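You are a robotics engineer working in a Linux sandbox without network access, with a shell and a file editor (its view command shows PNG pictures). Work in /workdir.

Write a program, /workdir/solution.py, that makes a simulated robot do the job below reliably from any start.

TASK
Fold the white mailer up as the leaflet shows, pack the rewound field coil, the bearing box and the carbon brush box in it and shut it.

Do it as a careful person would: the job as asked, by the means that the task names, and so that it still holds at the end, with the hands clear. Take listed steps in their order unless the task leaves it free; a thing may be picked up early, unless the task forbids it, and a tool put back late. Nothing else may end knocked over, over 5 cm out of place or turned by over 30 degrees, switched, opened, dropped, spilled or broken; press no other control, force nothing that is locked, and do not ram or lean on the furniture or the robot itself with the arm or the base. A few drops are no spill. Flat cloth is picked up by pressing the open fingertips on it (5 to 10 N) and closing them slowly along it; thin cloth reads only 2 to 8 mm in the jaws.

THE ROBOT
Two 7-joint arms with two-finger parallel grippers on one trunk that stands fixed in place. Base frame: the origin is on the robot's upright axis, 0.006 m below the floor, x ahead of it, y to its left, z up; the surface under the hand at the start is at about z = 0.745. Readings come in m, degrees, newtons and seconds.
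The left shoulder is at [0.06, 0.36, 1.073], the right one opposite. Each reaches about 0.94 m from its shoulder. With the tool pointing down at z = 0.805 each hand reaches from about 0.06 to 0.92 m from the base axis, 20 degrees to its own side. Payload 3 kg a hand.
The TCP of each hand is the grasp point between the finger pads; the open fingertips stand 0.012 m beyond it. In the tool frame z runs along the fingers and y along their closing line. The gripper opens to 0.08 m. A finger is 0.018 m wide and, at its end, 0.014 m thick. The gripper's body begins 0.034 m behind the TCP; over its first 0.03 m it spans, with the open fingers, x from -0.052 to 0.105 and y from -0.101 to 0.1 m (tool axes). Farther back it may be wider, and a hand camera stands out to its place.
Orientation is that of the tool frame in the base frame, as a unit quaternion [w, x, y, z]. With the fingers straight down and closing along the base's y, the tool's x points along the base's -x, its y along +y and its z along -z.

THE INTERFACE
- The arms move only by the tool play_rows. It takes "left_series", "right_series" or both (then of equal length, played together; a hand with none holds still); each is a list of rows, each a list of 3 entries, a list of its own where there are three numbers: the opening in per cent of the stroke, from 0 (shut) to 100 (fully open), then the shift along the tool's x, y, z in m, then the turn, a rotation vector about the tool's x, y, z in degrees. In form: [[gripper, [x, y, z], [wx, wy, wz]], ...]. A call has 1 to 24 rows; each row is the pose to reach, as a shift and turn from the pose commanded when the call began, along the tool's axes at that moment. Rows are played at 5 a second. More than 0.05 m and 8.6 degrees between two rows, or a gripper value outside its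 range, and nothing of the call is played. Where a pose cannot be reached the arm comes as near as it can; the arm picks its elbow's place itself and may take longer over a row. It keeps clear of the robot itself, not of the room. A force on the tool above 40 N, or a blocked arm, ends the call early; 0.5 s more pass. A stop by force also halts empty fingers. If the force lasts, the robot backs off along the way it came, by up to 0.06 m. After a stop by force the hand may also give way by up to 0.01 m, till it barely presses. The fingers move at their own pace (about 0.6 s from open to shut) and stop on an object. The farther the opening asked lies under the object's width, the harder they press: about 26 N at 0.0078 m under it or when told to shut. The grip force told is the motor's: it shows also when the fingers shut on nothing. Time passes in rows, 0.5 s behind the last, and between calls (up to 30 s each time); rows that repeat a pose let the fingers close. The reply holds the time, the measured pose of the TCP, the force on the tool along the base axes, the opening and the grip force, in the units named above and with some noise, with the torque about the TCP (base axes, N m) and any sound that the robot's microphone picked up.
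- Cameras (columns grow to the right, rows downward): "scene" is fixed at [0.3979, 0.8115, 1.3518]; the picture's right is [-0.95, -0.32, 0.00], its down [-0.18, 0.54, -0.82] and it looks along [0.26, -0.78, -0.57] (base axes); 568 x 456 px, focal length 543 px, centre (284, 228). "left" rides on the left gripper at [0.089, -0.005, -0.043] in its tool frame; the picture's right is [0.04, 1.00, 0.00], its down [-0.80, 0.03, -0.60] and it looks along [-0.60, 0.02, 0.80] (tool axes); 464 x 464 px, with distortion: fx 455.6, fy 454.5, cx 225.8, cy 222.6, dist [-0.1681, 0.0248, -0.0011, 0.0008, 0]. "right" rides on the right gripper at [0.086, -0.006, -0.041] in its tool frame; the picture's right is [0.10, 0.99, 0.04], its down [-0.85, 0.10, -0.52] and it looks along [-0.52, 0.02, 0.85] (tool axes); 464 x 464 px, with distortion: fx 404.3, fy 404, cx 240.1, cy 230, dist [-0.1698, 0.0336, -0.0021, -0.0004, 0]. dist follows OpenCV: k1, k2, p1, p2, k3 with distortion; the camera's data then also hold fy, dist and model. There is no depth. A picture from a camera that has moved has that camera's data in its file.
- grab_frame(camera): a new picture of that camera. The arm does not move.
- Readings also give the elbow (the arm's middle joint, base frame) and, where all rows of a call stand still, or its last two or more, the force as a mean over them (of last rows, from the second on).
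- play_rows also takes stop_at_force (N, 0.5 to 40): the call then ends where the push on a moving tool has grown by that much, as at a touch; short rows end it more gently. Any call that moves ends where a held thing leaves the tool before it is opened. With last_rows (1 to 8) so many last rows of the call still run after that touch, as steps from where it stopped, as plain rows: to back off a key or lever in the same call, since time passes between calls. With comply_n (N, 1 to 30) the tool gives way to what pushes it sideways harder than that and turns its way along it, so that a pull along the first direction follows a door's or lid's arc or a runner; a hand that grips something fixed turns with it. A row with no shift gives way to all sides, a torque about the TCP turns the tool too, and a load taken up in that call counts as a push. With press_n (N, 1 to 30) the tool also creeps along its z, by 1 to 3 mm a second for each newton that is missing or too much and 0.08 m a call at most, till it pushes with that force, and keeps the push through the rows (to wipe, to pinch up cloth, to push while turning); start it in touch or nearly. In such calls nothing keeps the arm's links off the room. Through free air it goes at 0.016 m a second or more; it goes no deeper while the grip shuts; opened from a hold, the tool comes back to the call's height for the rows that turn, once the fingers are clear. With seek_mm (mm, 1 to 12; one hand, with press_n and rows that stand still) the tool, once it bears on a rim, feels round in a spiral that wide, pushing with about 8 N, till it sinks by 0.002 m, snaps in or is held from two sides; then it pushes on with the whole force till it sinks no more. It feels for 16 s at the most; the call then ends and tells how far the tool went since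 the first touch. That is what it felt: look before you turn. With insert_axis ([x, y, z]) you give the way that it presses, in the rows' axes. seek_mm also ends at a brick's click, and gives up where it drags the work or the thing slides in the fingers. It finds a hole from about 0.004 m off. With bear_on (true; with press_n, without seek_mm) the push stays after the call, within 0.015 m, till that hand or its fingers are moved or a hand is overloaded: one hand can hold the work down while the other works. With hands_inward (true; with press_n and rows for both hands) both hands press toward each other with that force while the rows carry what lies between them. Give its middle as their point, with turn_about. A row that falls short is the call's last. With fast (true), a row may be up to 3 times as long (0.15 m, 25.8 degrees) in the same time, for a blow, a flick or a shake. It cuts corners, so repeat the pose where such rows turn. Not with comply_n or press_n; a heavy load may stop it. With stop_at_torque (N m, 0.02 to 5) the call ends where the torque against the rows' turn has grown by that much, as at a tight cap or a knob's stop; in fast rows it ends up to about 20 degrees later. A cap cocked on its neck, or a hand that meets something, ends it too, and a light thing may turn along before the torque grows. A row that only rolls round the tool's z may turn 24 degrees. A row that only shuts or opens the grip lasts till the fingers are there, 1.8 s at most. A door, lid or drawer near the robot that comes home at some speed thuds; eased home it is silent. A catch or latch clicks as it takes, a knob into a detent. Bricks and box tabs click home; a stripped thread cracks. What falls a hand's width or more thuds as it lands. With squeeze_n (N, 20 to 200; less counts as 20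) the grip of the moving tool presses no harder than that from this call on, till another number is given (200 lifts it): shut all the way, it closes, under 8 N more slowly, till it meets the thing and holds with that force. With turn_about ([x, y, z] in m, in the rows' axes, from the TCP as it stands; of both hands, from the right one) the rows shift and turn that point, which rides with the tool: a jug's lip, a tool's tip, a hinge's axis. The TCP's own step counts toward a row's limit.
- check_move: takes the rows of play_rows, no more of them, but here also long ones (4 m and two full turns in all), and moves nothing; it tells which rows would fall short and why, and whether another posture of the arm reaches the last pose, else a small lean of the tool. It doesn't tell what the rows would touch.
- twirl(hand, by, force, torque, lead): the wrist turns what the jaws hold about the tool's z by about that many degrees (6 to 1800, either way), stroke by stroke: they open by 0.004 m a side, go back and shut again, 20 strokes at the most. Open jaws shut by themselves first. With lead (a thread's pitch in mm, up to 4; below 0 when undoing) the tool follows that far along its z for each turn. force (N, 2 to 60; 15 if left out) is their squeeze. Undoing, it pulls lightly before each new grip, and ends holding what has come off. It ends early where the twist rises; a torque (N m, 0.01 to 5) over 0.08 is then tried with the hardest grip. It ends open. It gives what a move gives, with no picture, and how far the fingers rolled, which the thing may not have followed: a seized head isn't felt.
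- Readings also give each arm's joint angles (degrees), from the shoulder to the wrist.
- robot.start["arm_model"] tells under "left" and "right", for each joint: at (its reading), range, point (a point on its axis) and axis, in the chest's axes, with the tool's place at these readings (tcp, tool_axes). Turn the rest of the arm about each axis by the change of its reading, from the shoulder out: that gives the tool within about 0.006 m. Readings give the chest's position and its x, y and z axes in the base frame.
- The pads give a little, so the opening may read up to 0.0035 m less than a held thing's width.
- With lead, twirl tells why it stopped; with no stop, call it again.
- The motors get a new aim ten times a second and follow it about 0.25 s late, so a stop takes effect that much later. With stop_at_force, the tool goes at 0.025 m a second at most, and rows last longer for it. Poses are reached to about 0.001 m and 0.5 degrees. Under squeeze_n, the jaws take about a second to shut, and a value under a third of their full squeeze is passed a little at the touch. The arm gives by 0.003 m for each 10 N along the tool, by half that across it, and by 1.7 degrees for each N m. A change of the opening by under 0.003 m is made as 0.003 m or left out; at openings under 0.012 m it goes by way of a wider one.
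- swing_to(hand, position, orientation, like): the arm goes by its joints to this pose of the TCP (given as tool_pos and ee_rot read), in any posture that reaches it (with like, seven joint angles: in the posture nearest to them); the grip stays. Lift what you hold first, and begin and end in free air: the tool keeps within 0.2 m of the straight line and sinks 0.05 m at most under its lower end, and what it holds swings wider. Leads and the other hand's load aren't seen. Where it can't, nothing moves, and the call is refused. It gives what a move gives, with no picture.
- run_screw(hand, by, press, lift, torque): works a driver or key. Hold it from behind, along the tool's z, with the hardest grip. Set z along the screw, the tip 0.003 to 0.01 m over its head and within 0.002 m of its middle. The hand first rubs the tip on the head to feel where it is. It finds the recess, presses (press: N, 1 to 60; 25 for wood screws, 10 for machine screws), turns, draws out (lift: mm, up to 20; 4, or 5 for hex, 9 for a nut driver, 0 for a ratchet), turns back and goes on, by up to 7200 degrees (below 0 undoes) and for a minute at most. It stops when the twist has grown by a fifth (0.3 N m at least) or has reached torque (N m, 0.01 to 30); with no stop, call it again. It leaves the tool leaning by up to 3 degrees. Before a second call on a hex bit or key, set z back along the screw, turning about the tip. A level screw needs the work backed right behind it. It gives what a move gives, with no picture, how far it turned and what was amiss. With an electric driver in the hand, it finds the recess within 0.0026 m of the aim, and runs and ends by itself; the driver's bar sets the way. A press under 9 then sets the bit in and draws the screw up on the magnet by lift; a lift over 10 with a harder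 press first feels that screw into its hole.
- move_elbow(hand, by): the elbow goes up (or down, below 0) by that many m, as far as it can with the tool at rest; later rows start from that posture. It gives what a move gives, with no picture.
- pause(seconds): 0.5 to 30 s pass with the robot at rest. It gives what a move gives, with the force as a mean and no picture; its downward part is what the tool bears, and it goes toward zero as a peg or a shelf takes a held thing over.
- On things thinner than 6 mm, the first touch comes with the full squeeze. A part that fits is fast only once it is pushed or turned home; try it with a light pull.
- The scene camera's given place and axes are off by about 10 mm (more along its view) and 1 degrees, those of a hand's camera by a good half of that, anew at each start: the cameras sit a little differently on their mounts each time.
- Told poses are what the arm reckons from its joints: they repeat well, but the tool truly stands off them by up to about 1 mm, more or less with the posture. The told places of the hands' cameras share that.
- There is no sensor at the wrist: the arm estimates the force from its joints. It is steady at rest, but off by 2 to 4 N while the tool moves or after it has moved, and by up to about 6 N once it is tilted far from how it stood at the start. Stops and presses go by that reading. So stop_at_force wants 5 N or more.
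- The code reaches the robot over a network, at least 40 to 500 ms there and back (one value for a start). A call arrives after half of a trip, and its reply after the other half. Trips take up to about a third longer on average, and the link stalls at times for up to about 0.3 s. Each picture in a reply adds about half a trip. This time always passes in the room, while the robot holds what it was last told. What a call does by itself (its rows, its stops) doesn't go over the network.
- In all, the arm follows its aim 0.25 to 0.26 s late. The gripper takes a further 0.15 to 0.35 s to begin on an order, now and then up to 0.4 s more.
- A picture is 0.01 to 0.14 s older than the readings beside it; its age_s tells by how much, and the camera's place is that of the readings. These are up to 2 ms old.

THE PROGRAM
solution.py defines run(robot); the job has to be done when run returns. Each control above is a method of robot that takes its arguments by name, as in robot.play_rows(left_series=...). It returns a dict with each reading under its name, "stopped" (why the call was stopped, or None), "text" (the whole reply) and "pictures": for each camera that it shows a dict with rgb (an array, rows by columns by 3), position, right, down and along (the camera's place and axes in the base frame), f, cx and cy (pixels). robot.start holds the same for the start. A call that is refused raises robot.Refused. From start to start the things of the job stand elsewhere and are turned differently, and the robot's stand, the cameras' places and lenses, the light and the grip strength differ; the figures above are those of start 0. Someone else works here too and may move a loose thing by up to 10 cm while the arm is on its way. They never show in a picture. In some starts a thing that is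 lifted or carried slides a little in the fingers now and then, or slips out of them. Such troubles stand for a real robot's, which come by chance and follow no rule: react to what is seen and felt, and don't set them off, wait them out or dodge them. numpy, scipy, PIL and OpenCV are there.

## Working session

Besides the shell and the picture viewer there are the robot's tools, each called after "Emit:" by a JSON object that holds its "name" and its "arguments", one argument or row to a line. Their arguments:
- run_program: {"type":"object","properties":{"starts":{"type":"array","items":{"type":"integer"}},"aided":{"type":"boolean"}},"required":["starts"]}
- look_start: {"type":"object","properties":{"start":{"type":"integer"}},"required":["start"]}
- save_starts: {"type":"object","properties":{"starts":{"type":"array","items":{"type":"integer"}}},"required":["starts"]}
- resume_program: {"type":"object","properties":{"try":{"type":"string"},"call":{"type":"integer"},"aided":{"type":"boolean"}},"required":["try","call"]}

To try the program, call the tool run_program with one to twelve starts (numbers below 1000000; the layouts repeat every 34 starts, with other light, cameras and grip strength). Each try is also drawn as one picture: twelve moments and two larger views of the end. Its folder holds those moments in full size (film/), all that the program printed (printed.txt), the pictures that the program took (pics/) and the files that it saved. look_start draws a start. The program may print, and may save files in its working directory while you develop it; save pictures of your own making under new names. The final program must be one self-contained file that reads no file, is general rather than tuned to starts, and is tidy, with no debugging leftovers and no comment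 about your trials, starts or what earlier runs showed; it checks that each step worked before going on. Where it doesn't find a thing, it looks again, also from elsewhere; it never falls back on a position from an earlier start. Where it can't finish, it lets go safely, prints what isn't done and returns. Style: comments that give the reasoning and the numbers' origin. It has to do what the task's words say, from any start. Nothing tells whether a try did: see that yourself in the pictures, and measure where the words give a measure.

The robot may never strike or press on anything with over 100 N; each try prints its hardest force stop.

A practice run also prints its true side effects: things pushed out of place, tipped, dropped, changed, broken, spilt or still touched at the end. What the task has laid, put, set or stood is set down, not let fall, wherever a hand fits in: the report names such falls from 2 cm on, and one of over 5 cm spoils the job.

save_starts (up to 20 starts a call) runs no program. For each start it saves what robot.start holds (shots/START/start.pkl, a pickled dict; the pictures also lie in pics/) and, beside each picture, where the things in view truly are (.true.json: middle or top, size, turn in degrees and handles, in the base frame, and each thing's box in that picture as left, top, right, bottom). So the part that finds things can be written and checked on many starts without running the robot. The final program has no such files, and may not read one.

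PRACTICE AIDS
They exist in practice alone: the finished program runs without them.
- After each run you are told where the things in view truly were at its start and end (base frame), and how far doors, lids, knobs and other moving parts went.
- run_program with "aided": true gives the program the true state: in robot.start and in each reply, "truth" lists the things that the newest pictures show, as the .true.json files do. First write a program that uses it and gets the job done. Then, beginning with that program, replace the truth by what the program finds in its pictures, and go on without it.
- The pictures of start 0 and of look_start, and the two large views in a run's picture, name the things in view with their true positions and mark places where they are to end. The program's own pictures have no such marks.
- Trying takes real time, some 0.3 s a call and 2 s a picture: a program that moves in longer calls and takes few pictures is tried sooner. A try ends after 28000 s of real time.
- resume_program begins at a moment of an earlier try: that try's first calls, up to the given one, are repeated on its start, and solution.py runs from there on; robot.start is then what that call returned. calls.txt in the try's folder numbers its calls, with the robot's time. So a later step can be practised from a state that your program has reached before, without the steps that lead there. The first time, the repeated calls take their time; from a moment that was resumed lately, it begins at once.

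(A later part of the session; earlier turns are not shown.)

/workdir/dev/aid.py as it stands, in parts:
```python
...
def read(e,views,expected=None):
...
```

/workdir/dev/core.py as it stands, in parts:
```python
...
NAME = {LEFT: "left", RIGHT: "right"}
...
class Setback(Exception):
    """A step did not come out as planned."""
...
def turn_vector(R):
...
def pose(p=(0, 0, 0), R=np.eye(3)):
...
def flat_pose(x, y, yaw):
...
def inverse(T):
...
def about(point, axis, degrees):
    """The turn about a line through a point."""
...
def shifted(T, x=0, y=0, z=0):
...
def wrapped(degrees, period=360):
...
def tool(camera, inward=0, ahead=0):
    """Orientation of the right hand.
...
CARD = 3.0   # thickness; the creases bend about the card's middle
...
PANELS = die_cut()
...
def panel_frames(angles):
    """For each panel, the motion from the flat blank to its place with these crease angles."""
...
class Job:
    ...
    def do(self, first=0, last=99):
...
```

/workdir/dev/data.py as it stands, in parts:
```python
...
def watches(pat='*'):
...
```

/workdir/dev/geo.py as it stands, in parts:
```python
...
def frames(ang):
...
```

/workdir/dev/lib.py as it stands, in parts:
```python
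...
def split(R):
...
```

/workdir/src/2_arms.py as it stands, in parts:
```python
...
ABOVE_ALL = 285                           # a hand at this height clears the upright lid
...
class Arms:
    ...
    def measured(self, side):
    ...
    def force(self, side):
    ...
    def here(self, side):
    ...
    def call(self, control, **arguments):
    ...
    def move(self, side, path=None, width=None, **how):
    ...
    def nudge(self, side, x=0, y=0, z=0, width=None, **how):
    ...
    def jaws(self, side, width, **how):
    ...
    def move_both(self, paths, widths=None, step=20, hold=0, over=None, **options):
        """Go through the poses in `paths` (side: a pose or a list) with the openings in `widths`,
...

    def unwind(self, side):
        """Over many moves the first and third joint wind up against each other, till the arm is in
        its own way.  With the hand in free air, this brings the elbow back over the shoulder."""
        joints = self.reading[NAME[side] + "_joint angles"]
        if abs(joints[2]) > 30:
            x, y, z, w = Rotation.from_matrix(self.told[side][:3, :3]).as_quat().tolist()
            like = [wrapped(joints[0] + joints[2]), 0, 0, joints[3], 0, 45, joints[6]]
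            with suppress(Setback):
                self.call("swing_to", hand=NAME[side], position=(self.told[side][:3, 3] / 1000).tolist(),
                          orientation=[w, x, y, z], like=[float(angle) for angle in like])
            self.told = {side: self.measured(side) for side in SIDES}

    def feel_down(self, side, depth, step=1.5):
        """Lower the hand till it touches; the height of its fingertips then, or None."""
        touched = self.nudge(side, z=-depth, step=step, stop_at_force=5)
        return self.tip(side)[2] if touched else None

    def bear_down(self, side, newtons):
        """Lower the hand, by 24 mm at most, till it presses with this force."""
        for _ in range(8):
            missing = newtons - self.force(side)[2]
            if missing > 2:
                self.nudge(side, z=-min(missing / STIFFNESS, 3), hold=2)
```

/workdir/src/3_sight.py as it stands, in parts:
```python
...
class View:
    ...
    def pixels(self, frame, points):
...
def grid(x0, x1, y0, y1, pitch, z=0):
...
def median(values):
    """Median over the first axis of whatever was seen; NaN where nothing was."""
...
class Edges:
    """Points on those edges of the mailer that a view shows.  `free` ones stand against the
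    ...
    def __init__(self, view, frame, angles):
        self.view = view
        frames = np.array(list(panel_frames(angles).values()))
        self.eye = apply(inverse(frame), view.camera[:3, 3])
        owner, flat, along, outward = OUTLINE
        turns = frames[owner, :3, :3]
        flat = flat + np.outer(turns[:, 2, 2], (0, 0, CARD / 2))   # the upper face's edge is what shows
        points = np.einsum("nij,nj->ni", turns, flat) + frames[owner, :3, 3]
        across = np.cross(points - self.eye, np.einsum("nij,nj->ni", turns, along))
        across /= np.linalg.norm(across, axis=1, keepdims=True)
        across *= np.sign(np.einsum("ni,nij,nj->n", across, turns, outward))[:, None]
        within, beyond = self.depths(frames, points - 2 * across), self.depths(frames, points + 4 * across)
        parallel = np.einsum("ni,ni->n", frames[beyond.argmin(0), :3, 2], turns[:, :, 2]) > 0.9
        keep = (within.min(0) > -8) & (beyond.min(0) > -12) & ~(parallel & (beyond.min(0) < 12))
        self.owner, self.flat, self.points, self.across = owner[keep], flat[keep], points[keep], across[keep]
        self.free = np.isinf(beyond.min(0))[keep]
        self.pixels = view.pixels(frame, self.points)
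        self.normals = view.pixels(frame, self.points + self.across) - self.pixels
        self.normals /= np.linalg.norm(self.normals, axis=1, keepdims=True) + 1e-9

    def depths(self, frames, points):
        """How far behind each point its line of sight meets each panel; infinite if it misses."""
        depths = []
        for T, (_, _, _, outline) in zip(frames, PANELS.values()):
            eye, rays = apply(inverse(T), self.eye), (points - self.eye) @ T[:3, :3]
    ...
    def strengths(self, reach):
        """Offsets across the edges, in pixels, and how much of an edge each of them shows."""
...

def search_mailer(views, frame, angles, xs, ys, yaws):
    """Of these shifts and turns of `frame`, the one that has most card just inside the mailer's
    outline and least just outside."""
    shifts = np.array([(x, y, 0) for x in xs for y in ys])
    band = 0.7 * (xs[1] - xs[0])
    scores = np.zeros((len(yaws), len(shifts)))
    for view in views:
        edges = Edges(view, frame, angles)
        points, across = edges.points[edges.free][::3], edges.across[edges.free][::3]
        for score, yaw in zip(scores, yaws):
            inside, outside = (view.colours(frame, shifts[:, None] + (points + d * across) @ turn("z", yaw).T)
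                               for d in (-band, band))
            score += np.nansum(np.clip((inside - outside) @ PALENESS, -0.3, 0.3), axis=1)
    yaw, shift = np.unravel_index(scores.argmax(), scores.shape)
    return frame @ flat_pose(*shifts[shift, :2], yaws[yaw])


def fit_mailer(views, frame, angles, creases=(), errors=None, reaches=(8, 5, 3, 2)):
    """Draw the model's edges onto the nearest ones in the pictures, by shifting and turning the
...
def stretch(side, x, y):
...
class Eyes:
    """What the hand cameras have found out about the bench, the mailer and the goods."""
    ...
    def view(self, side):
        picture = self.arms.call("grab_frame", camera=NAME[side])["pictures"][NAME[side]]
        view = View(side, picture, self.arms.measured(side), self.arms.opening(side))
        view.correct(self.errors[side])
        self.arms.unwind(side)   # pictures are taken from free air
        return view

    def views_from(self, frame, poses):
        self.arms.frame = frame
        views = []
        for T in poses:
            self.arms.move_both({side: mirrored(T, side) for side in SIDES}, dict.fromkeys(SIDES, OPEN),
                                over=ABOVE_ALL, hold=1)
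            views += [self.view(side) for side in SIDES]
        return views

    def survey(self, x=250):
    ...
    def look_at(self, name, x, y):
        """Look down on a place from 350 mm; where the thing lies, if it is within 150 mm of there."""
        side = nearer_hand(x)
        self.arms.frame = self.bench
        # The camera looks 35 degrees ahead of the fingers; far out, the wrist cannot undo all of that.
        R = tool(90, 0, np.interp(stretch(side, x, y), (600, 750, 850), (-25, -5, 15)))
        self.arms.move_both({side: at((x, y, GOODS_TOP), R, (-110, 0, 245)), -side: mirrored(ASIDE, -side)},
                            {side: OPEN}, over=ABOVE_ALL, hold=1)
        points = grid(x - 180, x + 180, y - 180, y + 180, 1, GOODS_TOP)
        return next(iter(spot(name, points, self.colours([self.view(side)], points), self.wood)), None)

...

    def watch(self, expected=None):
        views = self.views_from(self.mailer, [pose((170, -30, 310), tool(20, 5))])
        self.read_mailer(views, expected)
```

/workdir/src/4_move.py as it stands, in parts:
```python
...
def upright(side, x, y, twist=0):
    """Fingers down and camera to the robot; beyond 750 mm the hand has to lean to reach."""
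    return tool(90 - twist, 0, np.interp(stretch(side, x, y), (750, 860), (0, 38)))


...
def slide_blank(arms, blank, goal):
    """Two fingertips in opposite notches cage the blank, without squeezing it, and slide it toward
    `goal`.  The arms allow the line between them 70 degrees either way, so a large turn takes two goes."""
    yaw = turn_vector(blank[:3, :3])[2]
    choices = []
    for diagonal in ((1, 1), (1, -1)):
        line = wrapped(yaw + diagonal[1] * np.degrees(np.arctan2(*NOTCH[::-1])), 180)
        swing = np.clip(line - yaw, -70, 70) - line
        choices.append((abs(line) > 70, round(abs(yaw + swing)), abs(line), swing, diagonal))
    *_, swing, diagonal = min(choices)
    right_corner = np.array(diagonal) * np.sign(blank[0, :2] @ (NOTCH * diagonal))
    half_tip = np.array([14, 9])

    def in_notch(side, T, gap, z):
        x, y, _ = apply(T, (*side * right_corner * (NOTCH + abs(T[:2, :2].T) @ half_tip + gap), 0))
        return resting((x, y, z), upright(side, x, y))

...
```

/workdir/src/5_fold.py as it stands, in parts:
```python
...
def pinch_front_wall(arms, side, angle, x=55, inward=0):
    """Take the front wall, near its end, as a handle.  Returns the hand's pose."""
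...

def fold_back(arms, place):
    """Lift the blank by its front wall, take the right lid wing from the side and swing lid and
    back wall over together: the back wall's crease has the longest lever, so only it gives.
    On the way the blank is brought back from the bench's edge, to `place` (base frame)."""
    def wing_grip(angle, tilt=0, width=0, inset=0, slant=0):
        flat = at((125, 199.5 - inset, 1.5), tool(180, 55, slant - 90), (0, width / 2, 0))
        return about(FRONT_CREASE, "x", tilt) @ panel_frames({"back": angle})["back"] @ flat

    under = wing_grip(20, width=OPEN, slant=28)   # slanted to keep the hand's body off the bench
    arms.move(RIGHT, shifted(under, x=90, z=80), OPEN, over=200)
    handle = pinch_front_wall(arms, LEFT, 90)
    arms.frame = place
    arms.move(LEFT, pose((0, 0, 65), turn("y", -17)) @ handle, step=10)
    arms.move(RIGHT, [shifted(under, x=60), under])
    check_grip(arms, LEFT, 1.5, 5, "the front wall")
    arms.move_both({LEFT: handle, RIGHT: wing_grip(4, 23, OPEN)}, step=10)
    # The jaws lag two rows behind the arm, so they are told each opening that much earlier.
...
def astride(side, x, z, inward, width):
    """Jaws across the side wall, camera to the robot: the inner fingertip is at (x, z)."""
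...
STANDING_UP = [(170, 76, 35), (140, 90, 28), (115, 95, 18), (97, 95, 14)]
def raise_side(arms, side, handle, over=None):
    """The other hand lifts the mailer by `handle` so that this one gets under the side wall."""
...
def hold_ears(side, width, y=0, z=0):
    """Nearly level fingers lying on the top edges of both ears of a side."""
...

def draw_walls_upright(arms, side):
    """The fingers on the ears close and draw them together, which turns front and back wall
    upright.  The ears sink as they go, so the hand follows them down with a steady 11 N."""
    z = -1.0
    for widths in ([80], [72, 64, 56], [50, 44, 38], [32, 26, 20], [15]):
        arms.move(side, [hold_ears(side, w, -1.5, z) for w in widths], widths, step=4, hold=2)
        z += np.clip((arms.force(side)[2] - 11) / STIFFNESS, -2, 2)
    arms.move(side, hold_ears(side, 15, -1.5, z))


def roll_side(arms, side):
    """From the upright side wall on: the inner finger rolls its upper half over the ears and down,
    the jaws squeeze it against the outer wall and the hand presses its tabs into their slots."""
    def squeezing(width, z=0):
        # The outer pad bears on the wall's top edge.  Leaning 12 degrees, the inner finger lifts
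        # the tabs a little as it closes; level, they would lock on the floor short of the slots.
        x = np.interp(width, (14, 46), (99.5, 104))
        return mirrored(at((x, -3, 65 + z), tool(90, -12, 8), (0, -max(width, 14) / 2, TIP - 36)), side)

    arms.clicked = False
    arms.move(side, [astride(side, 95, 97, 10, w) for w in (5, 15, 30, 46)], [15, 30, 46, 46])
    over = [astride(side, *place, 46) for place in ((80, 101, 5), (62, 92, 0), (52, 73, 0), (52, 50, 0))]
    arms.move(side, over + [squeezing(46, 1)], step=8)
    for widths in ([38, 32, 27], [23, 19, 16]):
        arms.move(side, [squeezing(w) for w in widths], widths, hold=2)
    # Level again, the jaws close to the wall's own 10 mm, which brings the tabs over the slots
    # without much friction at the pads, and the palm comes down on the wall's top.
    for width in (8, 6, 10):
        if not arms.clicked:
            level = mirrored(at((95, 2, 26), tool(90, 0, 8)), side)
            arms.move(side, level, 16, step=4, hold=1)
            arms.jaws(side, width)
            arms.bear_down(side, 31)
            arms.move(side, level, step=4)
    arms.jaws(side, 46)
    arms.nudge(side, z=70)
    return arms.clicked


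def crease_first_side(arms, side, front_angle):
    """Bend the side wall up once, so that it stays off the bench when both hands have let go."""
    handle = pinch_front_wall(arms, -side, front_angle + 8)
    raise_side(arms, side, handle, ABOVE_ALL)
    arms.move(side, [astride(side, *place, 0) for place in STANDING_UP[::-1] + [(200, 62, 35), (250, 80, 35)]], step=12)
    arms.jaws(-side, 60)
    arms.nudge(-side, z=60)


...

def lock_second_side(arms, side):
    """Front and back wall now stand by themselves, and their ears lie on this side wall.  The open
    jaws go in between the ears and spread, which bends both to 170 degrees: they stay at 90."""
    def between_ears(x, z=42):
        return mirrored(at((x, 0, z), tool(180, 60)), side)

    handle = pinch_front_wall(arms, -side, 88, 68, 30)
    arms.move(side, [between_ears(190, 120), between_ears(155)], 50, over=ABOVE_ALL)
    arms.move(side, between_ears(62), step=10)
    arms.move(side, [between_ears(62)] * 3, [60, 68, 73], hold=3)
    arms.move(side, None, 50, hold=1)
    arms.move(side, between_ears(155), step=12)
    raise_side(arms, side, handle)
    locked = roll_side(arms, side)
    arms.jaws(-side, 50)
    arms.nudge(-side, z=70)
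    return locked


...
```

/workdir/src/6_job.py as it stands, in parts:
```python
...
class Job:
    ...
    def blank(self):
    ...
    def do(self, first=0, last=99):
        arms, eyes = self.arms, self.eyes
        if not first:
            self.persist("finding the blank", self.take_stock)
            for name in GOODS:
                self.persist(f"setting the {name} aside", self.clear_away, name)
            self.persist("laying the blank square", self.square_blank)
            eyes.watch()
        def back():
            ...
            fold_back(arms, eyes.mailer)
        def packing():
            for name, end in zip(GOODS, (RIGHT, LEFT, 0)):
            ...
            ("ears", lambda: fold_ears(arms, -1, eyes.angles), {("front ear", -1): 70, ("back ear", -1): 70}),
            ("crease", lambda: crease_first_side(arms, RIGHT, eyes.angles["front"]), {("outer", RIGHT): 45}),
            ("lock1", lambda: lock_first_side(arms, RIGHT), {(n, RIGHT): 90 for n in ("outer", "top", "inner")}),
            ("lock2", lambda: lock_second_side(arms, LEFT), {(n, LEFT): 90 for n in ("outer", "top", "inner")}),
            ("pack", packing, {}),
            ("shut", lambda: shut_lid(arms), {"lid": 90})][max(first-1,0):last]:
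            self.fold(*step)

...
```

View /workdir/tmp/a.png

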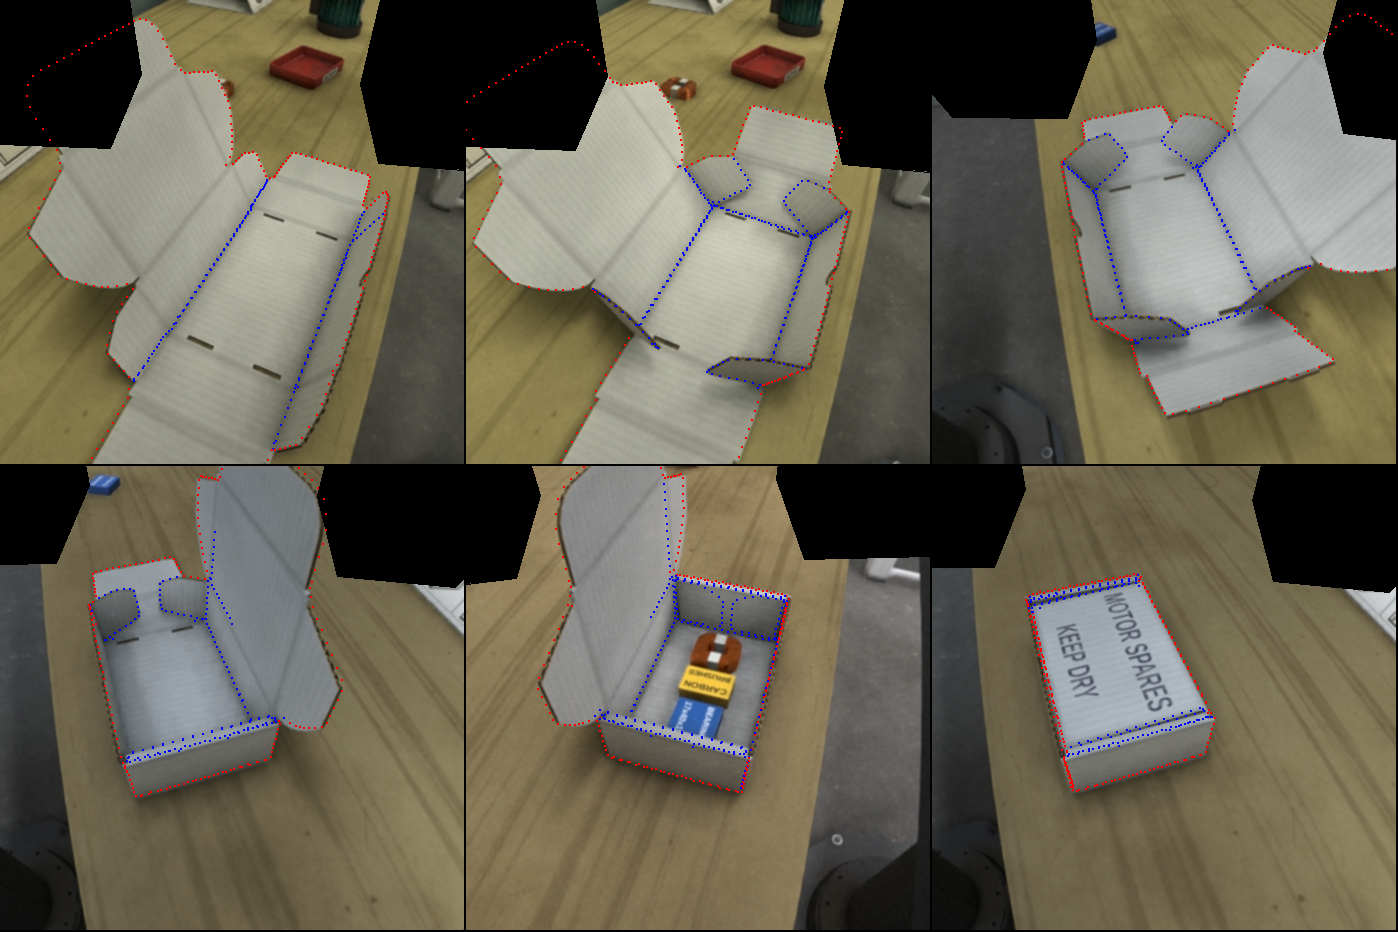

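```bash
cd /workdir && python3 - <<'E'
p='src/3_sight.py'; s=open(p).read()
a=s.index("        flat = flat + np.outer(turns"); b=s.index("        self.pixels = view.pixels(frame, self.points)")
s=s[:a]+'''        points = np.einsum("nij,nj->ni", turns, flat) + frames[owner, :3, 3]
        # The cut edges are brown, so the white ends with the face that is turned to the camera.
        facing = np.sign(((self.eye - points) * turns[:, :, 2]).sum(1, keepdims=True)) * CARD / 2
        flat, points = flat + facing * (0, 0, 1), points + facing * turns[:, :, 2]
        across = np.cross(points - self.eye, np.einsum("nij,nj->ni", turns, along))
        across /= np.linalg.norm(across, axis=1, keepdims=True)
        across *= np.sign(np.einsum("ni,nij,nj->n", across, turns, outward))[:, None]
        within, beside, beyond = (self.depths(frames, points + d * across) for d in (-1.5, 3, 7))
        for depths in (within, beside):
            depths[owner, np.arange(len(owner))] = np.inf
        free = np.isinf(beyond.min(0))
        parallel = abs(np.einsum("ni,ni->n", frames[beyond.argmin(0), :3, 2], turns[:, :, 2])) > 0.9
        keep = ((within.min(0) > -2) & (beyond.min(0) > -15) & (np.isinf(beside.min(0)) == free)
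                & ~(parallel & (beyond.min(0) < 20)))
        self.owner, self.flat, self.points, self.across = owner[keep], flat[keep], points[keep], across[keep]
        self.free = free[keep]
'''+s[b:]
s=s.replace('''        points, across = edges.points[edges.free][::3], edges.across[edges.free][::3]''','''        steady = edges.free & (edges.points[:, 2] < 70)   # the open lid sways too much to go by
        points, across = edges.points[steady][::3], edges.across[steady][::3]''')
s=s.replace('''def search_mailer(''','''def agreement(views, frame, angles, reach):
    """For each edge point in sight: from -1 if the pictures show no edge near it to 1 if they do."""
    best = np.concatenate([Edges(view, frame, angles).strengths(reach)[1].max(1) for view in views])
    return 2 * np.minimum(best[np.isfinite(best)], 1) - 1


def search_mailer(''')
a=s.index("    def watch(")
s=s[:a]+'''    def read_mailer(self, views, expected):
        """Update the mailer's place and angles; `expected` tells how the last step should have left
        the creases that it bent.  False if the pictures do not bear the model out."""
        def bend(angles, name, trials):
            return max(({**angles, name: a} for a in trials), key=lambda a: agreement(views, frame, a, 3).sum())

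        for reach, pitch in ((16, 4), (130, 10)):   # the mailer may have been shoved
            angles = {**self.angles, **expected}
            shifts = np.arange(-reach, reach + 1, pitch)
            frame = search_mailer(views, self.mailer, angles, shifts, shifts, shifts / 3)
            loose = [name for name in PANELS if name in expected or 10 < angles[name] < 85]
            for name in loose:
                angles = bend(angles, name, range(111, -1, -3) if name in expected else angles[name] + np.arange(-18, 19, 3))
            frame, angles, _ = fit_mailer(views, frame, angles, loose, reaches=(6, 4, 3, 2))
            self.quality = agreement(views, frame, angles, 2).mean()
            if self.quality > 0.4:
                self.mailer, self.angles = frame, angles
                return True
        return False

    def watch(self, expected=None):
        views = self.views_from(self.mailer, [pose((170, -30, 310), tool(20, 5))])
        self.read_mailer(views, expected or {})


'''
open(p,'w').write(s)
E
./build; cd dev; cat > rd.py <<'E'
import sys,time,os
os.environ['OMP_NUM_THREADS']='1'; os.environ['OPENBLAS_NUM_THREADS']='1'
from data import *
from multiprocessing import Pool
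SH={'front':'F','back':'B','lid':'L','tuck':'T','floor':'_'}
for s in SIDES:
    for k,b in (('front ear','fe'),('back ear','be'),('outer','o'),('top','t'),('inner','i'),('wing','w')): SH[k,s]=NAME[s][0]+b
W=[w for p in sys.argv[1].split(',') for w in watches(p)]; D=float(sys.argv[2]); QUIET=len(sys.argv)>3
def one(i):
    n,r,V=W[i]; e=Eyes(None); e.mailer,e.angles=r['before']; g=np.random.default_rng(i)
    e.mailer=e.mailer@flat_pose(*g.uniform(-D,D,2),g.uniform(-D,D)/4); e.white,e.wood=r['white'],r['wood']
    t=time.process_time(); ok=e.read_mailer(V,r['expected'] or {}); t=time.process_time()-t
    X=inverse(e.mailer)@r['box']; yaw=turn_vector(X[:3,:3])[2]; q=agreement(V,e.mailer,e.angles,2).mean()
    bad=' '.join(f'{SH[k]}={v:.0f}({r["ang"][k]:.0f})' for k,v in e.angles.items() if abs(r['ang'].get(k,v)-v)>(4 if k in('front','back','lid') else 8))
    return (X[0,3],X[1,3],yaw,q,t),(f'{n} {r["n"]} {ok} q{q:.2f}/{agreement(V,r["box"],r["ang"],2).mean():.2f} err {X[0,3]:.1f},{X[1,3]:.1f},{yaw:.1f} {bad}' if not QUIET or bad or not ok or abs(X[:2,3]).max()>2.5 or abs(yaw)>1.3 else None)
if __name__=='__main__':
    R=Pool(os.cpu_count()).map(one,range(len(W)))
    for _,l in R:
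        if l: print(l)
    A=np.array([a for a,_ in R]); print(len(A),'median abs',np.round(np.median(abs(A),0),2),'min q',A[:,3].min().round(2),'max t',A[:,4].max().round(1))
E
nproc; time python3 rd.py '049*,050*,055*,056*' 5
```

```text
2
049_start23 93 True q0.87/0.87 err -0.5,1.7,0.1 
049_start23 115 True q0.70/0.65 err -1.2,1.8,-0.1 
049_start23 128 True q0.76/0.66 err -0.5,2.1,0.6 
049_start23 141 True q0.80/0.76 err -0.9,1.2,0.6 
050_start23 155 True q0.78/0.78 err -0.1,1.7,0.1 
050_start23 184 True q0.72/0.81 err -0.3,1.4,0.5 rbe=53(69) rt=19(40) ri=130(64)
055_start23 188 True q0.73/0.72 err -0.5,2.2,0.3 rbe=52(90) rt=145(87) ri=36(92)
055_start23 231 True q0.51/0.62 err -0.5,2.2,0.0 lbe=35(90) lt=149(89) li=30(90)
055_start23 273 True q0.70/0.69 err -0.8,2.4,0.0 
055_start23 307 True q0.47/0.88 err -1.0,1.4,0.2 L=26(91) T=0(89) lw=-0(93) rw=-0(102)
056_start14 89 True q0.98/0.98 err -0.7,0.7,0.2 
056_start14 101 True q0.86/0.86 err -0.4,0.5,0.4 
056_start14 123 True q0.71/0.71 err 0.2,0.0,0.6 
056_start14 136 True q0.77/0.77 err -0.2,0.7,0.3 
056_start14 149 True q0.80/0.79 err -0.5,0.5,0.5 
056_start14 163 True q0.80/0.82 err -0.6,0.4,0.6 
056_start8 64 True q0.98/0.98 err -0.2,0.8,-0.1 
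056_start8 76 True q0.86/0.87 err -0.2,1.1,-0.1 
056_start8 98 True q0.72/0.68 err -0.7,1.4,-0.5 
056_start8 111 True q0.79/0.77 err 0.5,1.3,0.3 
056_start8 124 True q0.78/0.75 err 0.0,1.5,-0.5 
056_start8 138 True q0.76/0.77 err 0.1,0.9,0.0 
056_start8 194 True q0.72/0.72 err -0.0,2.4,0.1 rt=41(67) ri=37(6)
23 median abs [0.52 1.41 0.26 0.77 1.04] min q 0.47 max t 4.6
real	0m15.206s
user	0m26.354s
sys	0m0.141s
```

```bash
cd /workdir && python3 - <<'E'
p='src/3_sight.py'; s=open(p).read()
s=s.replace("loose = [name for name in PANELS if name in expected or 10 < angles[name] < 85]","loose = [name for name in PANELS if angles[name] not in (0, 90)]   # neither untouched nor locked")
s=s.replace("key=lambda a: agreement(views, frame, a, 3).sum())","key=lambda a: sum(agreement(views, frame, a, 3) - 0.2))")
s=s.replace("        self.arms.unwind(side)   # pictures are taken from free air\n","")
s=s.replace('''            views += [self.view(side) for side in SIDES]
''','''            views += [self.view(side) for side in SIDES]
            self.arms.unwind()
''')
s=s.replace('''        points = grid(x - 180,''','''        self.arms.unwind()
        points = grid(x - 180,''')
open(p,'w').write(s)

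p='src/2_arms.py'; s=open(p).read()
a=s.index("    def unwind("); b=s.index("    def feel_down")
s=s[:a]+'''    def unwind(self):
        """Over many moves an arm's first and third joint wind up against each other, till it is in
        its own way.  With the hands in free air, this brings the elbows back over the shoulders."""
        for side in SIDES:
            joints = self.reading[NAME[side] + "_joint angles"]
            if abs(joints[2]) > 30:
                x, y, z, w = Rotation.from_matrix(self.told[side][:3, :3]).as_quat().tolist()
                like = [wrapped(joints[0] + joints[2]), 0, 0, joints[3], 0, 45, joints[6]]
                with suppress(Setback):
                    self.call("swing_to", hand=NAME[side], position=(self.told[side][:3, 3] / 1000).tolist(),
                              orientation=[w, x, y, z], like=[float(angle) for angle in like])
                    self.told = {side: self.measured(side) for side in SIDES}

'''+s[b:]
a=s.index("    def bear_down(")
s=s[:a]+'''    def bear_down(self, side, newtons, steps=8):
        """Shift the hand up or down, 3 mm a step at most, till it reads this upward force."""
        for _ in range(steps):
            missing = newtons - self.force(side)[2]
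            if abs(missing) > 2:
                self.nudge(side, z=-np.clip(missing / STIFFNESS, -3, 3), hold=2)


'''
open(p,'w').write(s)

p='src/4_move.py'; s=open(p).read()
s=s.replace('''    """Fingers down and camera to the robot; beyond 750 mm the hand has to lean to reach."""
    return tool(90 - twist, 0, np.interp(stretch(side, x, y), (750, 860), (0, 38)))''','''    """Fingers down and camera to the robot; close to its shoulder and far out, the hand has to lean."""
    return tool(90 - twist, 0, np.interp(stretch(side, x, y), (240, 330, 750, 860), (-25, 0, 0, 38)))''')
s=s.replace('''    yaw = turn_vector(blank[:3, :3])[2]
''','''    yaw, wanted = turn_vector(blank[:3, :3])[2], turn_vector(goal[:3, :3] @ blank[:3, :3].T)[2]
''').replace("swing = np.clip(line - yaw, -70, 70) - line","swing = np.clip(line + wanted, -70, 70) - line").replace("round(abs(yaw + swing)), abs(line), swing","round(abs(wanted - swing)), abs(line - 20), swing")
open(p,'w').write(s)

p='src/5_fold.py'; s=open(p).read()
a=s.index("    def wing_grip("); b=s.index("    under = wing_grip(20")
s=s[:a]+s[b:]
s=s.replace("def fold_back(arms, place):",'''def wing_grip(angle, tilt=0, width=0, inset=0, slant=0):
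    """The right hand round the flat right wing, with the back wall at `angle` and the floor tipped
    up by `tilt`.  The finger behind the wing touches it."""
    flat = at((125, 199.5 - inset, 1.5), tool(180, 55, slant - 90), (0, width / 2, 0))
    return about(FRONT_CREASE, "x", tilt) @ panel_frames({"back": angle})["back"] @ flat


def fold_back(arms, place):''')
a=s.index("def draw_walls_upright"); b=s.index("def roll_side")
s=s[:a]+s[b:]
a=s.index("def crease_first_side"); b=s.index("def lock_second_side")
s=s[:a]+'''def crease_first_side(arms, angles):
    """Bend the right side wall up once, so that it stays off the bench when both hands have let go.
    Folding the ears has pushed the back wall out by some 10 degrees, so that is stood up again too."""
    handle = pinch_front_wall(arms, LEFT, angles["front"] + 8)
    raise_side(arms, RIGHT, handle, ABOVE_ALL)
    arms.move(RIGHT, [astride(RIGHT, *place, 0) for place in STANDING_UP[::-1] + [(200, 62, 35), (250, 90, 35)]], step=12)
    behind = wing_grip(angles["back"] - 9, width=50)
    arms.move(RIGHT, [shifted(behind, x=90, z=20), shifted(behind, x=40), behind], 50)
    arms.move(RIGHT, [wing_grip(a, width=50) for a in (55, 70, 80, 86, 86, 86, 75, 65, 54)])
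    arms.nudge(RIGHT, x=70, z=20)
    arms.jaws(LEFT, 40)
    arms.move(LEFT, handle @ pose((0, 0, -60)))


def lock_first_side(arms, eyes):
    """The right wall only rolls over ears that are down.  So the left hand lays its fingers on the
    two left ears and closes them, which draws front and back wall upright and holds the mailer."""
    # An ear's tip lies 1.1 mm farther out for each degree that its wall leans.
    middle = 0.55 * (eyes.angles["front"] - eyes.angles["back"])
    on_ears = hold_ears(LEFT, OPEN, middle)
    arms.move_both({LEFT: [shifted(on_ears, x=-90, z=70), shifted(on_ears, x=-40, z=25), shifted(on_ears, z=9)],
                    RIGHT: [astride(RIGHT, 240, 130, 35, 0), astride(RIGHT, 230, 70, 35, 0)]},
                   {LEFT: OPEN, RIGHT: 0}, over=ABOVE_ALL, hold=2)
    press = arms.force(LEFT)[2] + 12   # tilted this far, the hand reads a force even in free air
    arms.bear_down(LEFT, press)
    arms.move(RIGHT, [astride(RIGHT, *place, 0) for place in [(195, 62, 35)] + STANDING_UP], step=8)
    for widths in ([72, 64, 56], [50, 44, 38], [32, 26, 20], [15]):
        z = arms.here(LEFT)[2, 3] - hold_ears(LEFT, arms.width[LEFT])[2, 3]
        arms.move(LEFT, [hold_ears(LEFT, w, middle * (w - 15) / 65, z) for w in widths], widths, step=4, hold=2)
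        arms.bear_down(LEFT, press, 1)
    eyes.read_mailer([eyes.view(LEFT)], {"front": 86, "back": 86, ("outer", RIGHT): 90, ("front ear", RIGHT): 90, ("back ear", RIGHT): 90})
    locked = roll_side(arms, RIGHT)
    arms.nudge(LEFT, z=35)
    arms.nudge(LEFT, x=-90, z=20)
    return locked


'''+s[b:]
s=s.replace("    arms.move(side, over + [squeezing(46, 1)], step=8)\n","""    if arms.move(side, over, step=5, stop_at_force=22):
        raise Setback(f"the {NAME[side]} side wall does not go over its ears")
    arms.move(side, squeezing(46, 1), step=6)
""")
open(p,'w').write(s)

p='src/6_job.py'; s=open(p).read()
s=s.replace('crease_first_side(arms, RIGHT, eyes.angles["front"]), {("outer", RIGHT): 45}','crease_first_side(arms, eyes.angles), {("outer", RIGHT): 45}')
s=s.replace('lock_first_side(arms, RIGHT), {(n, RIGHT): 90 for n in ("outer", "top", "inner")}','lock_first_side(arms, eyes), locked(RIGHT)').replace('{(n, LEFT): 90 for n in ("outer", "top", "inner")}','locked(LEFT)')
s=s.replace('{"lid": 90})','dict.fromkeys(["lid", "tuck", ("wing", LEFT), ("wing", RIGHT)], 91))')
s=s.replace('''        def packing():''','''        def locked(side):
            return {"front": 88, "back": 88, ("outer", side): 89, **{(n, side): 90 for n in ("top", "inner", "front ear", "back ear")}}
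        def packing():''')
open(p,'w').write(s)
E
./full True
```

```text
(no output)
```

Emit:
{"name": "run_program", "arguments": {
  "starts": [1,5,14,8],
  "aided": true
}}

```text
start 1: the program ran to its end; ended at 226 s after 113 calls; force stops 0; side effects: mb box right dust is still touched; picture: runs/057_start1/film.png
truly, at the start (base frame, m): white mailer middle [0.734, 0.108, 0.744], turned 97.0 degrees; rewound field coil middle [0.611, 0.308, 0.752], turned 174.0 degrees; white mailer inside top [0.73, 0.108, 0.746], turned 97.0 degrees; bearing box middle [0.642, -0.301, 0.752], turned -50.0 degrees; carbon brush box middle [0.559, -0.231, 0.751], turned 47.0 degrees; white mailer left lid wing middle [0.564, -0.025, 0.744], turned to -0.0 degrees (shut 90.0, open 0.0); white mailer right lid wing middle [0.536, 0.194, 0.744], turned to -0.0 degrees (shut 90.0, open 0.0); white mailer left back ear middle [0.659, -0.025, 0.744], turned to -0.0 degrees (shut 90.0, open 0.0); white mailer right back ear middle [0.627, 0.218, 0.744], turned to -0.0 degrees (shut 90.0, open 0.0); white mailer tuck flap middle [0.464, 0.073, 0.744], turned to 0.0 degrees (shut 90.0, open 0.0); white mailer lid middle [0.551, 0.084, 0.744], turned to -0.0 degrees (shut 90.0, open 0.0); white mailer left inner wall middle [0.76, -0.089, 0.744], turned to -0.0 degrees (shut 90.0, open 0.0); white mailer left wall top middle [0.755, -0.055, 0.744], turned to -0.0 degrees (shut 90.0, open 0.0); white mailer back wall middle [0.642, 0.096, 0.744], turned to 0.0 degrees (shut 90.0, open 0.0); white mailer left outer wall middle [0.751, -0.021, 0.744], turned to 0.0 degrees (shut 90.0, open 0.0); white mailer right wall top middle [0.713, 0.272, 0.744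], turned to -0.0 degrees (shut 90.0, open 0.0)
truly, at the end (base frame, m): white mailer middle [0.562, -0.003, 0.772], turned -82.0 degrees; rewound field coil middle [0.687, 0.407, 0.752], turned -180.0 degrees; white mailer inside top [0.565, -0.002, 0.775], turned -82.0 degrees; bearing box middle [0.609, -0.4, 0.752], turned -90.0 degrees; carbon brush box middle [0.517, -0.407, 0.751], turned 0.0 degrees; white mailer right lid wing middle [0.74, -0.09, 0.859], turned to 1.6 degrees (shut 90.0, open 0.0); white mailer right back ear middle [0.66, -0.113, 0.814], turned to 0.1 degrees (shut 90.0, open 0.0); white mailer left front ear middle [0.469, 0.108, 0.765], turned to 0.1 degrees (shut 90.0, open 0.0); white mailer front wall middle [0.485, -0.013, 0.766], turned to 67.6 degrees (shut 90.0, open 0.0); white mailer lid middle [0.725, 0.019, 0.857], turned to 1.3 degrees (shut 90.0, open 0.0); white mailer left outer wall middle [0.545, 0.126, 0.772], turned to 0.8 degrees (shut 90.0, open 0.0); white mailer left wall top middle [0.54, 0.161, 0.772], turned to 1.0 degrees (shut 90.0, open 0.0); white mailer back wall middle [0.645, 0.008, 0.814], turned to 1.6 degrees (shut 90.0, open 0.0); white mailer tuck flap middle [0.801, 0.029, 0.9], turned to 0.1 degrees (shut 90.0, open 0.0); white mailer left inner wall middle [0.535, 0.195, 0.773], turned to 1.1 degrees (shut 90.0, open 0.0); white mailer left back ear middle [0.628, 0.13, 0.813], turned to 1.2 degrees (shut 90.0, open 0.0)
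truly, parts that move: white mailer left lid wing turns from 90 (shut) to 0 (open) degrees: -0 at the start, -0 to -0 on the way, 0 at the end; white mailer right lid wing turns from 90 (shut) to 0 (open) degrees: -0 at the start, -0 to 3.7 on the way, 1.6 at the end; white mailer left back ear turns from 90 (shut) to 0 (open) degrees: -0 at the start, -0 to 1.2 on the way, 1.2 at the end; white mailer right back ear turns from 90 (shut) to 0 (open) degrees: -0 at the start, -0 to 0.2 on the way, 0.1 at the end; white mailer tuck flap turns from 90 (shut) to 0 (open) degrees: 0 at the start, 0 to 0.1 on the way, 0.1 at the end; white mailer lid turns from 90 (shut) to 0 (open) degrees: -0 at the start, -0 to 1.3 on the way, 1.3 at the end; white mailer left inner wall turns from 90 (shut) to 0 (open) degrees: -0 at the start, -0 to 3.8 on the way, 1.1 at the end; white mailer left wall top turns from 90 (shut) to 0 (open) degrees: -0 at the start, -0 to 4.3 on the way, 1 at the end
back, attempt 1: right hand out of reach, approached as far as the arm can
while letting go: right hand out of reach, approached as far as the arm can
Not done: back, and all that comes after it.

start 5: the program ran to its end; ended at 431 s after 212 calls; force stops 1, the hardest at 60 N; side effects: mb box right side is still touched; picture: runs/057_start5/film.png
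truly, at the start (base frame, m): white mailer middle [0.415, -0.077, 0.743], turned -65.0 degrees; rewound field coil middle [0.454, 0.406, 0.75], turned 53.0 degrees; white mailer inside top [0.418, -0.075, 0.745], turned -65.0 degrees; bearing box middle [0.374, -0.344, 0.751], turned -121.0 degrees; carbon brush box middle [0.474, -0.284, 0.753], turned 17.0 degrees; white mailer right inner wall middle [0.497, -0.258, 0.743], turned to 0.0 degrees (shut 90.0, open 0.0); white mailer right wall top middle [0.483, -0.226, 0.743], turned to -0.0 degrees (shut 90.0, open 0.0); white mailer right outer wall middle [0.469, -0.195, 0.743], turned to -0.0 degrees (shut 90.0, open 0.0); white mailer right front ear middle [0.382, -0.226, 0.743], turned to -0.0 degrees (shut 90.0, open 0.0); white mailer right back ear middle [0.549, -0.15, 0.743], turned to 0.0 degrees (shut 90.0, open 0.0); white mailer left lid wing middle [0.537, 0.101, 0.743], turned to 0.0 degrees (shut 90.0, open 0.0); white mailer left back ear middle [0.447, 0.073, 0.743], turned to 0.0 degrees (shut 90.0, open 0.0); white mailer right lid wing middle [0.629, -0.1, 0.743], turned to 0.0 degrees (shut 90.0, open 0.0); white mailer lid middle [0.582, 0.0, 0.743], turned to -0.0 degrees (shut 90.0, open 0.0); white mailer left wall top middle [0.346, 0.073, 0.743], turned to 0.0 degrees (shut 90.0, open 0.0); white mailer left outer wall middle [0.36, 0.042, 0.743], turned to 0.0 degrees (shut 90.0, open 0.0)
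truly, at the end (base frame, m): white mailer middle [0.287, 0.069, 0.743], turned 145.0 degrees; rewound field coil middle [0.442, 0.416, 0.75], turned 23.0 degrees; white mailer inside top [0.285, 0.066, 0.745], turned 145.0 degrees; carbon brush box middle [0.59, -0.343, 0.75], turned 0.0 degrees; white mailer tuck flap middle [0.157, -0.101, 0.885], turned to -0.0 degrees (shut 90.0, open 0.0); white mailer left lid wing middle [0.287, -0.115, 0.833], turned to -1.5 degrees (shut 90.0, open 0.0); white mailer lid middle [0.197, -0.052, 0.825], turned to 0.2 degrees (shut 90.0, open 0.0); white mailer left front ear middle [0.404, 0.061, 0.794], turned to 69.4 degrees (shut 90.0, open 0.0); white mailer left back ear middle [0.334, -0.044, 0.787], turned to 66.6 degrees (shut 90.0, open 0.0); white mailer front wall middle [0.331, 0.137, 0.771], turned to 48.5 degrees (shut 90.0, open 0.0); white mailer right lid wing middle [0.106, 0.011, 0.817], turned to 1.1 degrees (shut 90.0, open 0.0); white mailer back wall middle [0.238, 0.0, 0.762], turned to 46.3 degrees (shut 90.0, open 0.0); white mailer left outer wall middle [0.394, -0.004, 0.753], turned to 0.0 degrees (shut 90.0, open 0.0); white mailer right back ear middle [0.159, 0.076, 0.771], turned to 63.0 degrees (shut 90.0, open 0.0); white mailer right front ear middle [0.232, 0.18, 0.778], turned to 68.3 degrees (shut 90.0, open 0.0); white mailer left wall top middle [0.423, -0.024, 0.756], turned to -0.0 degrees (shut 90.0, open 0.0)
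truly, parts that move: white mailer right inner wall turns from 90 (shut) to 0 (open) degrees: 0 at the start, 0 to 5.6 on the way, 0.4 at the end; white mailer right wall top turns from 90 (shut) to 0 (open) degrees: -0 at the start, -0.2 to 6.4 on the way, 0.3 at the end; white mailer right outer wall turns from 90 (shut) to 0 (open) degrees: -0 at the start, -0 to 90.4 on the way, 39.2 at the end; white mailer right front ear turns from 90 (shut) to 0 (open) degrees: -0 at the start, -0.1 to 132.8 on the way, 68.3 at the end; white mailer right back ear turns from 90 (shut) to 0 (open) degrees: 0 at the start, -0.6 to 124.3 on the way, 63 at the end; white mailer left lid wing turns from 90 (shut) to 0 (open) degrees: 0 at the start, -1.7 to 1.3 on the way, -1.5 at the end; white mailer left back ear turns from 90 (shut) to 0 (open) degrees: 0 at the start, -0.5 to 131.5 on the way, 66.6 at the end; white mailer right lid wing turns from 90 (shut) to 0 (open) degrees: 0 at the start, 0 to 3.4 on the way, 1.1 at the end
lock1, attempt 1: stopped in row 12 (right hand): the force on the tool passed its limit at 60 N (the readings are from after the stop) (hand on the other arm); the commanded pose is now the measured one
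Not done: lock1, and all that comes after it.

start 14: the program ran to its end; ended at 449 s after 209 calls; force stops 0; side effects: none; picture: runs/057_start14/film.png
truly, at the start (base frame, m): white mailer middle [0.563, 0.042, 0.748], turned -65.0 degrees; rewound field coil middle [0.783, -0.068, 0.756], turned 136.0 degrees; white mailer inside top [0.567, 0.044, 0.749], turned -65.0 degrees; bearing box middle [0.547, 0.369, 0.754], turned 136.0 degrees; carbon brush box middle [0.647, -0.248, 0.755], turned 66.0 degrees; white mailer left lid wing middle [0.684, 0.221, 0.748], turned to 0.0 degrees (shut 90.0, open 0.0); white mailer left back ear middle [0.594, 0.192, 0.748], turned to 0.0 degrees (shut 90.0, open 0.0); white mailer left inner wall middle [0.479, 0.222, 0.748], turned to 0.0 degrees (shut 90.0, open 0.0); white mailer left wall top middle [0.493, 0.191, 0.748], turned to 0.0 degrees (shut 90.0, open 0.0); white mailer left outer wall middle [0.508, 0.16, 0.748], turned to 0.0 degrees (shut 90.0, open 0.0); white mailer lid middle [0.73, 0.12, 0.748], turned to -0.0 degrees (shut 90.0, open 0.0); white mailer back wall middle [0.648, 0.082, 0.748], turned to -0.0 degrees (shut 90.0, open 0.0); white mailer tuck flap middle [0.81, 0.158, 0.748], turned to -0.0 degrees (shut 90.0, open 0.0); white mailer right front ear middle [0.532, -0.108, 0.748], turned to -0.0 degrees (shut 90.0, open 0.0); white mailer right inner wall middle [0.648, -0.138, 0.748], turned to 0.0 degrees (shut 90.0, open 0.0); white mailer right wall top middle [0.633, -0.107, 0.748], turned to 0.0 degrees (shut 90.0, open 0.0)
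truly, at the end (base frame, m): white mailer middle [0.549, -0.009, 0.748], turned -93.0 degrees; rewound field coil middle [0.748, -0.361, 0.756], turned 180.0 degrees; white mailer inside top [0.553, -0.009, 0.749], turned -93.0 degrees; bearing box middle [0.547, 0.407, 0.754], turned -179.0 degrees; carbon brush box middle [0.624, -0.428, 0.755], turned -1.0 degrees; white mailer right lid wing middle [0.659, -0.125, 0.86], turned to -1.4 degrees (shut 90.0, open 0.0); white mailer left lid wing middle [0.669, 0.096, 0.86], turned to 1.3 degrees (shut 90.0, open 0.0); white mailer tuck flap middle [0.701, -0.016, 0.938], turned to 0.0 degrees (shut 90.0, open 0.0); white mailer right inner wall middle [0.544, -0.12, 0.816], turned to 66.1 degrees (shut 90.0, open 0.0); white mailer right wall top middle [0.542, -0.148, 0.8], turned to 38.9 degrees (shut 90.0, open 0.0); white mailer right front ear middle [0.496, -0.11, 0.786], turned to 70.5 degrees (shut 90.0, open 0.0); white mailer left front ear middle [0.505, 0.101, 0.785], turned to 63.6 degrees (shut 90.0, open 0.0); white mailer lid middle [0.663, -0.014, 0.859], turned to -0.2 degrees (shut 90.0, open 0.0); white mailer right back ear middle [0.595, -0.117, 0.786], turned to 67.7 degrees (shut 90.0, open 0.0); white mailer left back ear middle [0.606, 0.094, 0.786], turned to 66.3 degrees (shut 90.0, open 0.0); white mailer right outer wall middle [0.543, -0.127, 0.772], turned to 50.0 degrees (shut 90.0, open 0.0)
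truly, parts that move: white mailer left lid wing turns from 90 (shut) to 0 (open) degrees: 0 at the start, 0 to 1.3 on the way, 1.3 at the end; white mailer left back ear turns from 90 (shut) to 0 (open) degrees: 0 at the start, 0 to 142.4 on the way, 66.3 at the end; white mailer left inner wall turns from 90 (shut) to 0 (open) degrees: 0 at the start, 0 to 3.5 on the way, 1.2 at the end; white mailer left wall top turns from 90 (shut) to 0 (open) degrees: 0 at the start, -0.1 to 3.9 on the way, 1.2 at the end; white mailer left outer wall turns from 90 (shut) to 0 (open) degrees: 0 at the start, -0.8 to 4.1 on the way, 0.8 at the end; white mailer lid turns from 90 (shut) to 0 (open) degrees: -0 at the start, -0.2 to 5.7 on the way, -0.2 at the end; white mailer back wall turns from 90 (shut) to 0 (open) degrees: -0 at the start, -0 to 91.4 on the way, 64.7 at the end; white mailer tuck flap turns from 90 (shut) to 0 (open) degrees: -0 at the start, -0 to -0 on the way, 0 at the end
lock1, attempt 1: it did not stay folded
Not done: lock1, and all that comes after it.

start 8: the program ran to its end; ended at 428 s after 202 calls; force stops 0; side effects: none; picture: runs/057_start8/film.png
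truly, at the start (base frame, m): white mailer middle [0.574, 0.043, 0.734], turned -103.0 degrees; rewound field coil middle [0.67, -0.11, 0.744], turned -164.0 degrees; white mailer inside top [0.578, 0.042, 0.736], turned -103.0 degrees; bearing box middle [0.513, 0.492, 0.741], turned 34.0 degrees; carbon brush box middle [0.474, -0.086, 0.744], turned 90.0 degrees; white mailer right inner wall middle [0.531, -0.152, 0.734], turned to 0.0 degrees (shut 90.0, open 0.0); white mailer right back ear middle [0.637, -0.097, 0.734], turned to -0.0 degrees (shut 90.0, open 0.0); white mailer right wall top middle [0.538, -0.118, 0.734], turned to 0.0 degrees (shut 90.0, open 0.0); white mailer right outer wall middle [0.546, -0.084, 0.734], turned to -0.0 degrees (shut 90.0, open 0.0); white mailer right lid wing middle [0.731, -0.106, 0.734], turned to -0.0 degrees (shut 90.0, open 0.0); white mailer left inner wall middle [0.618, 0.237, 0.734], turned to -0.0 degrees (shut 90.0, open 0.0); white mailer left wall top middle [0.61, 0.204, 0.734], turned to -0.0 degrees (shut 90.0, open 0.0); white mailer left outer wall middle [0.603, 0.17, 0.734], turned to -0.0 degrees (shut 90.0, open 0.0); white mailer left front ear middle [0.512, 0.182, 0.734], turned to -0.0 degrees (shut 90.0, open 0.0); white mailer right front ear middle [0.458, -0.057, 0.734], turned to -0.0 degrees (shut 90.0, open 0.0); white mailer back wall middle [0.665, 0.022, 0.734], turned to -0.0 degrees (shut 90.0, open 0.0)
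truly, at the end (base frame, m): white mailer middle [0.531, 0.009, 0.734], turned -88.0 degrees; rewound field coil middle [0.772, -0.323, 0.741], turned 180.0 degrees; white mailer inside top [0.535, 0.009, 0.735], turned -88.0 degrees; bearing box middle [0.513, 0.492, 0.741], turned 34.0 degrees; carbon brush box middle [0.477, -0.413, 0.741], turned -180.0 degrees; white mailer right lid wing middle [0.653, -0.097, 0.844], turned to -1.4 degrees (shut 90.0, open 0.0); white mailer left lid wing middle [0.643, 0.124, 0.845], turned to 1.2 degrees (shut 90.0, open 0.0); white mailer right inner wall middle [0.536, -0.103, 0.802], turned to 66.1 degrees (shut 90.0, open 0.0); white mailer tuck flap middle [0.687, 0.015, 0.922], turned to -0.0 degrees (shut 90.0, open 0.0); white mailer right wall top middle [0.537, -0.131, 0.785], turned to 38.6 degrees (shut 90.0, open 0.0); white mailer right front ear middle [0.487, -0.098, 0.771], turned to 70.0 degrees (shut 90.0, open 0.0); white mailer left front ear middle [0.477, 0.114, 0.771], turned to 62.6 degrees (shut 90.0, open 0.0); white mailer lid middle [0.648, 0.014, 0.844], turned to -0.1 degrees (shut 90.0, open 0.0); white mailer right back ear middle [0.587, -0.094, 0.773], turned to 69.0 degrees (shut 90.0, open 0.0); white mailer left back ear middle [0.58, 0.119, 0.772], turned to 60.4 degrees (shut 90.0, open 0.0); white mailer right outer wall middle [0.536, -0.11, 0.758], turned to 49.0 degrees (shut 90.0, open 0.0)
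truly, parts that move: white mailer right inner wall turns from 90 (shut) to 0 (open) degrees: 0 at the start, -0.1 to 114.3 on the way, 66.1 at the end; white mailer right back ear turns from 90 (shut) to 0 (open) degrees: -0 at the start, -0.9 to 130 on the way, 69 at the end; white mailer right wall top turns from 90 (shut) to 0 (open) degrees: 0 at the start, -0.1 to 71.3 on the way, 38.6 at the end; white mailer right outer wall turns from 90 (shut) to 0 (open) degrees: -0 at the start, -0 to 92.1 on the way, 49 at the end; white mailer right lid wing turns from 90 (shut) to 0 (open) degrees: -0 at the start, -5 to 3.3 on the way, -1.4 at the end; white mailer left inner wall turns from 90 (shut) to 0 (open) degrees: -0 at the start, -0 to 3.6 on the way, 1.2 at the end; white mailer left wall top turns from 90 (shut) to 0 (open) degrees: -0 at the start, -0.1 to 4.1 on the way, 1.2 at the end; white mailer left outer wall turns from 90 (shut) to 0 (open) degrees: -0 at the start, -3.1 to 4.8 on the way, 0.8 at the end
lock1, attempt 1: it did not stay folded
Not done: lock1, and all that comes after it.
```

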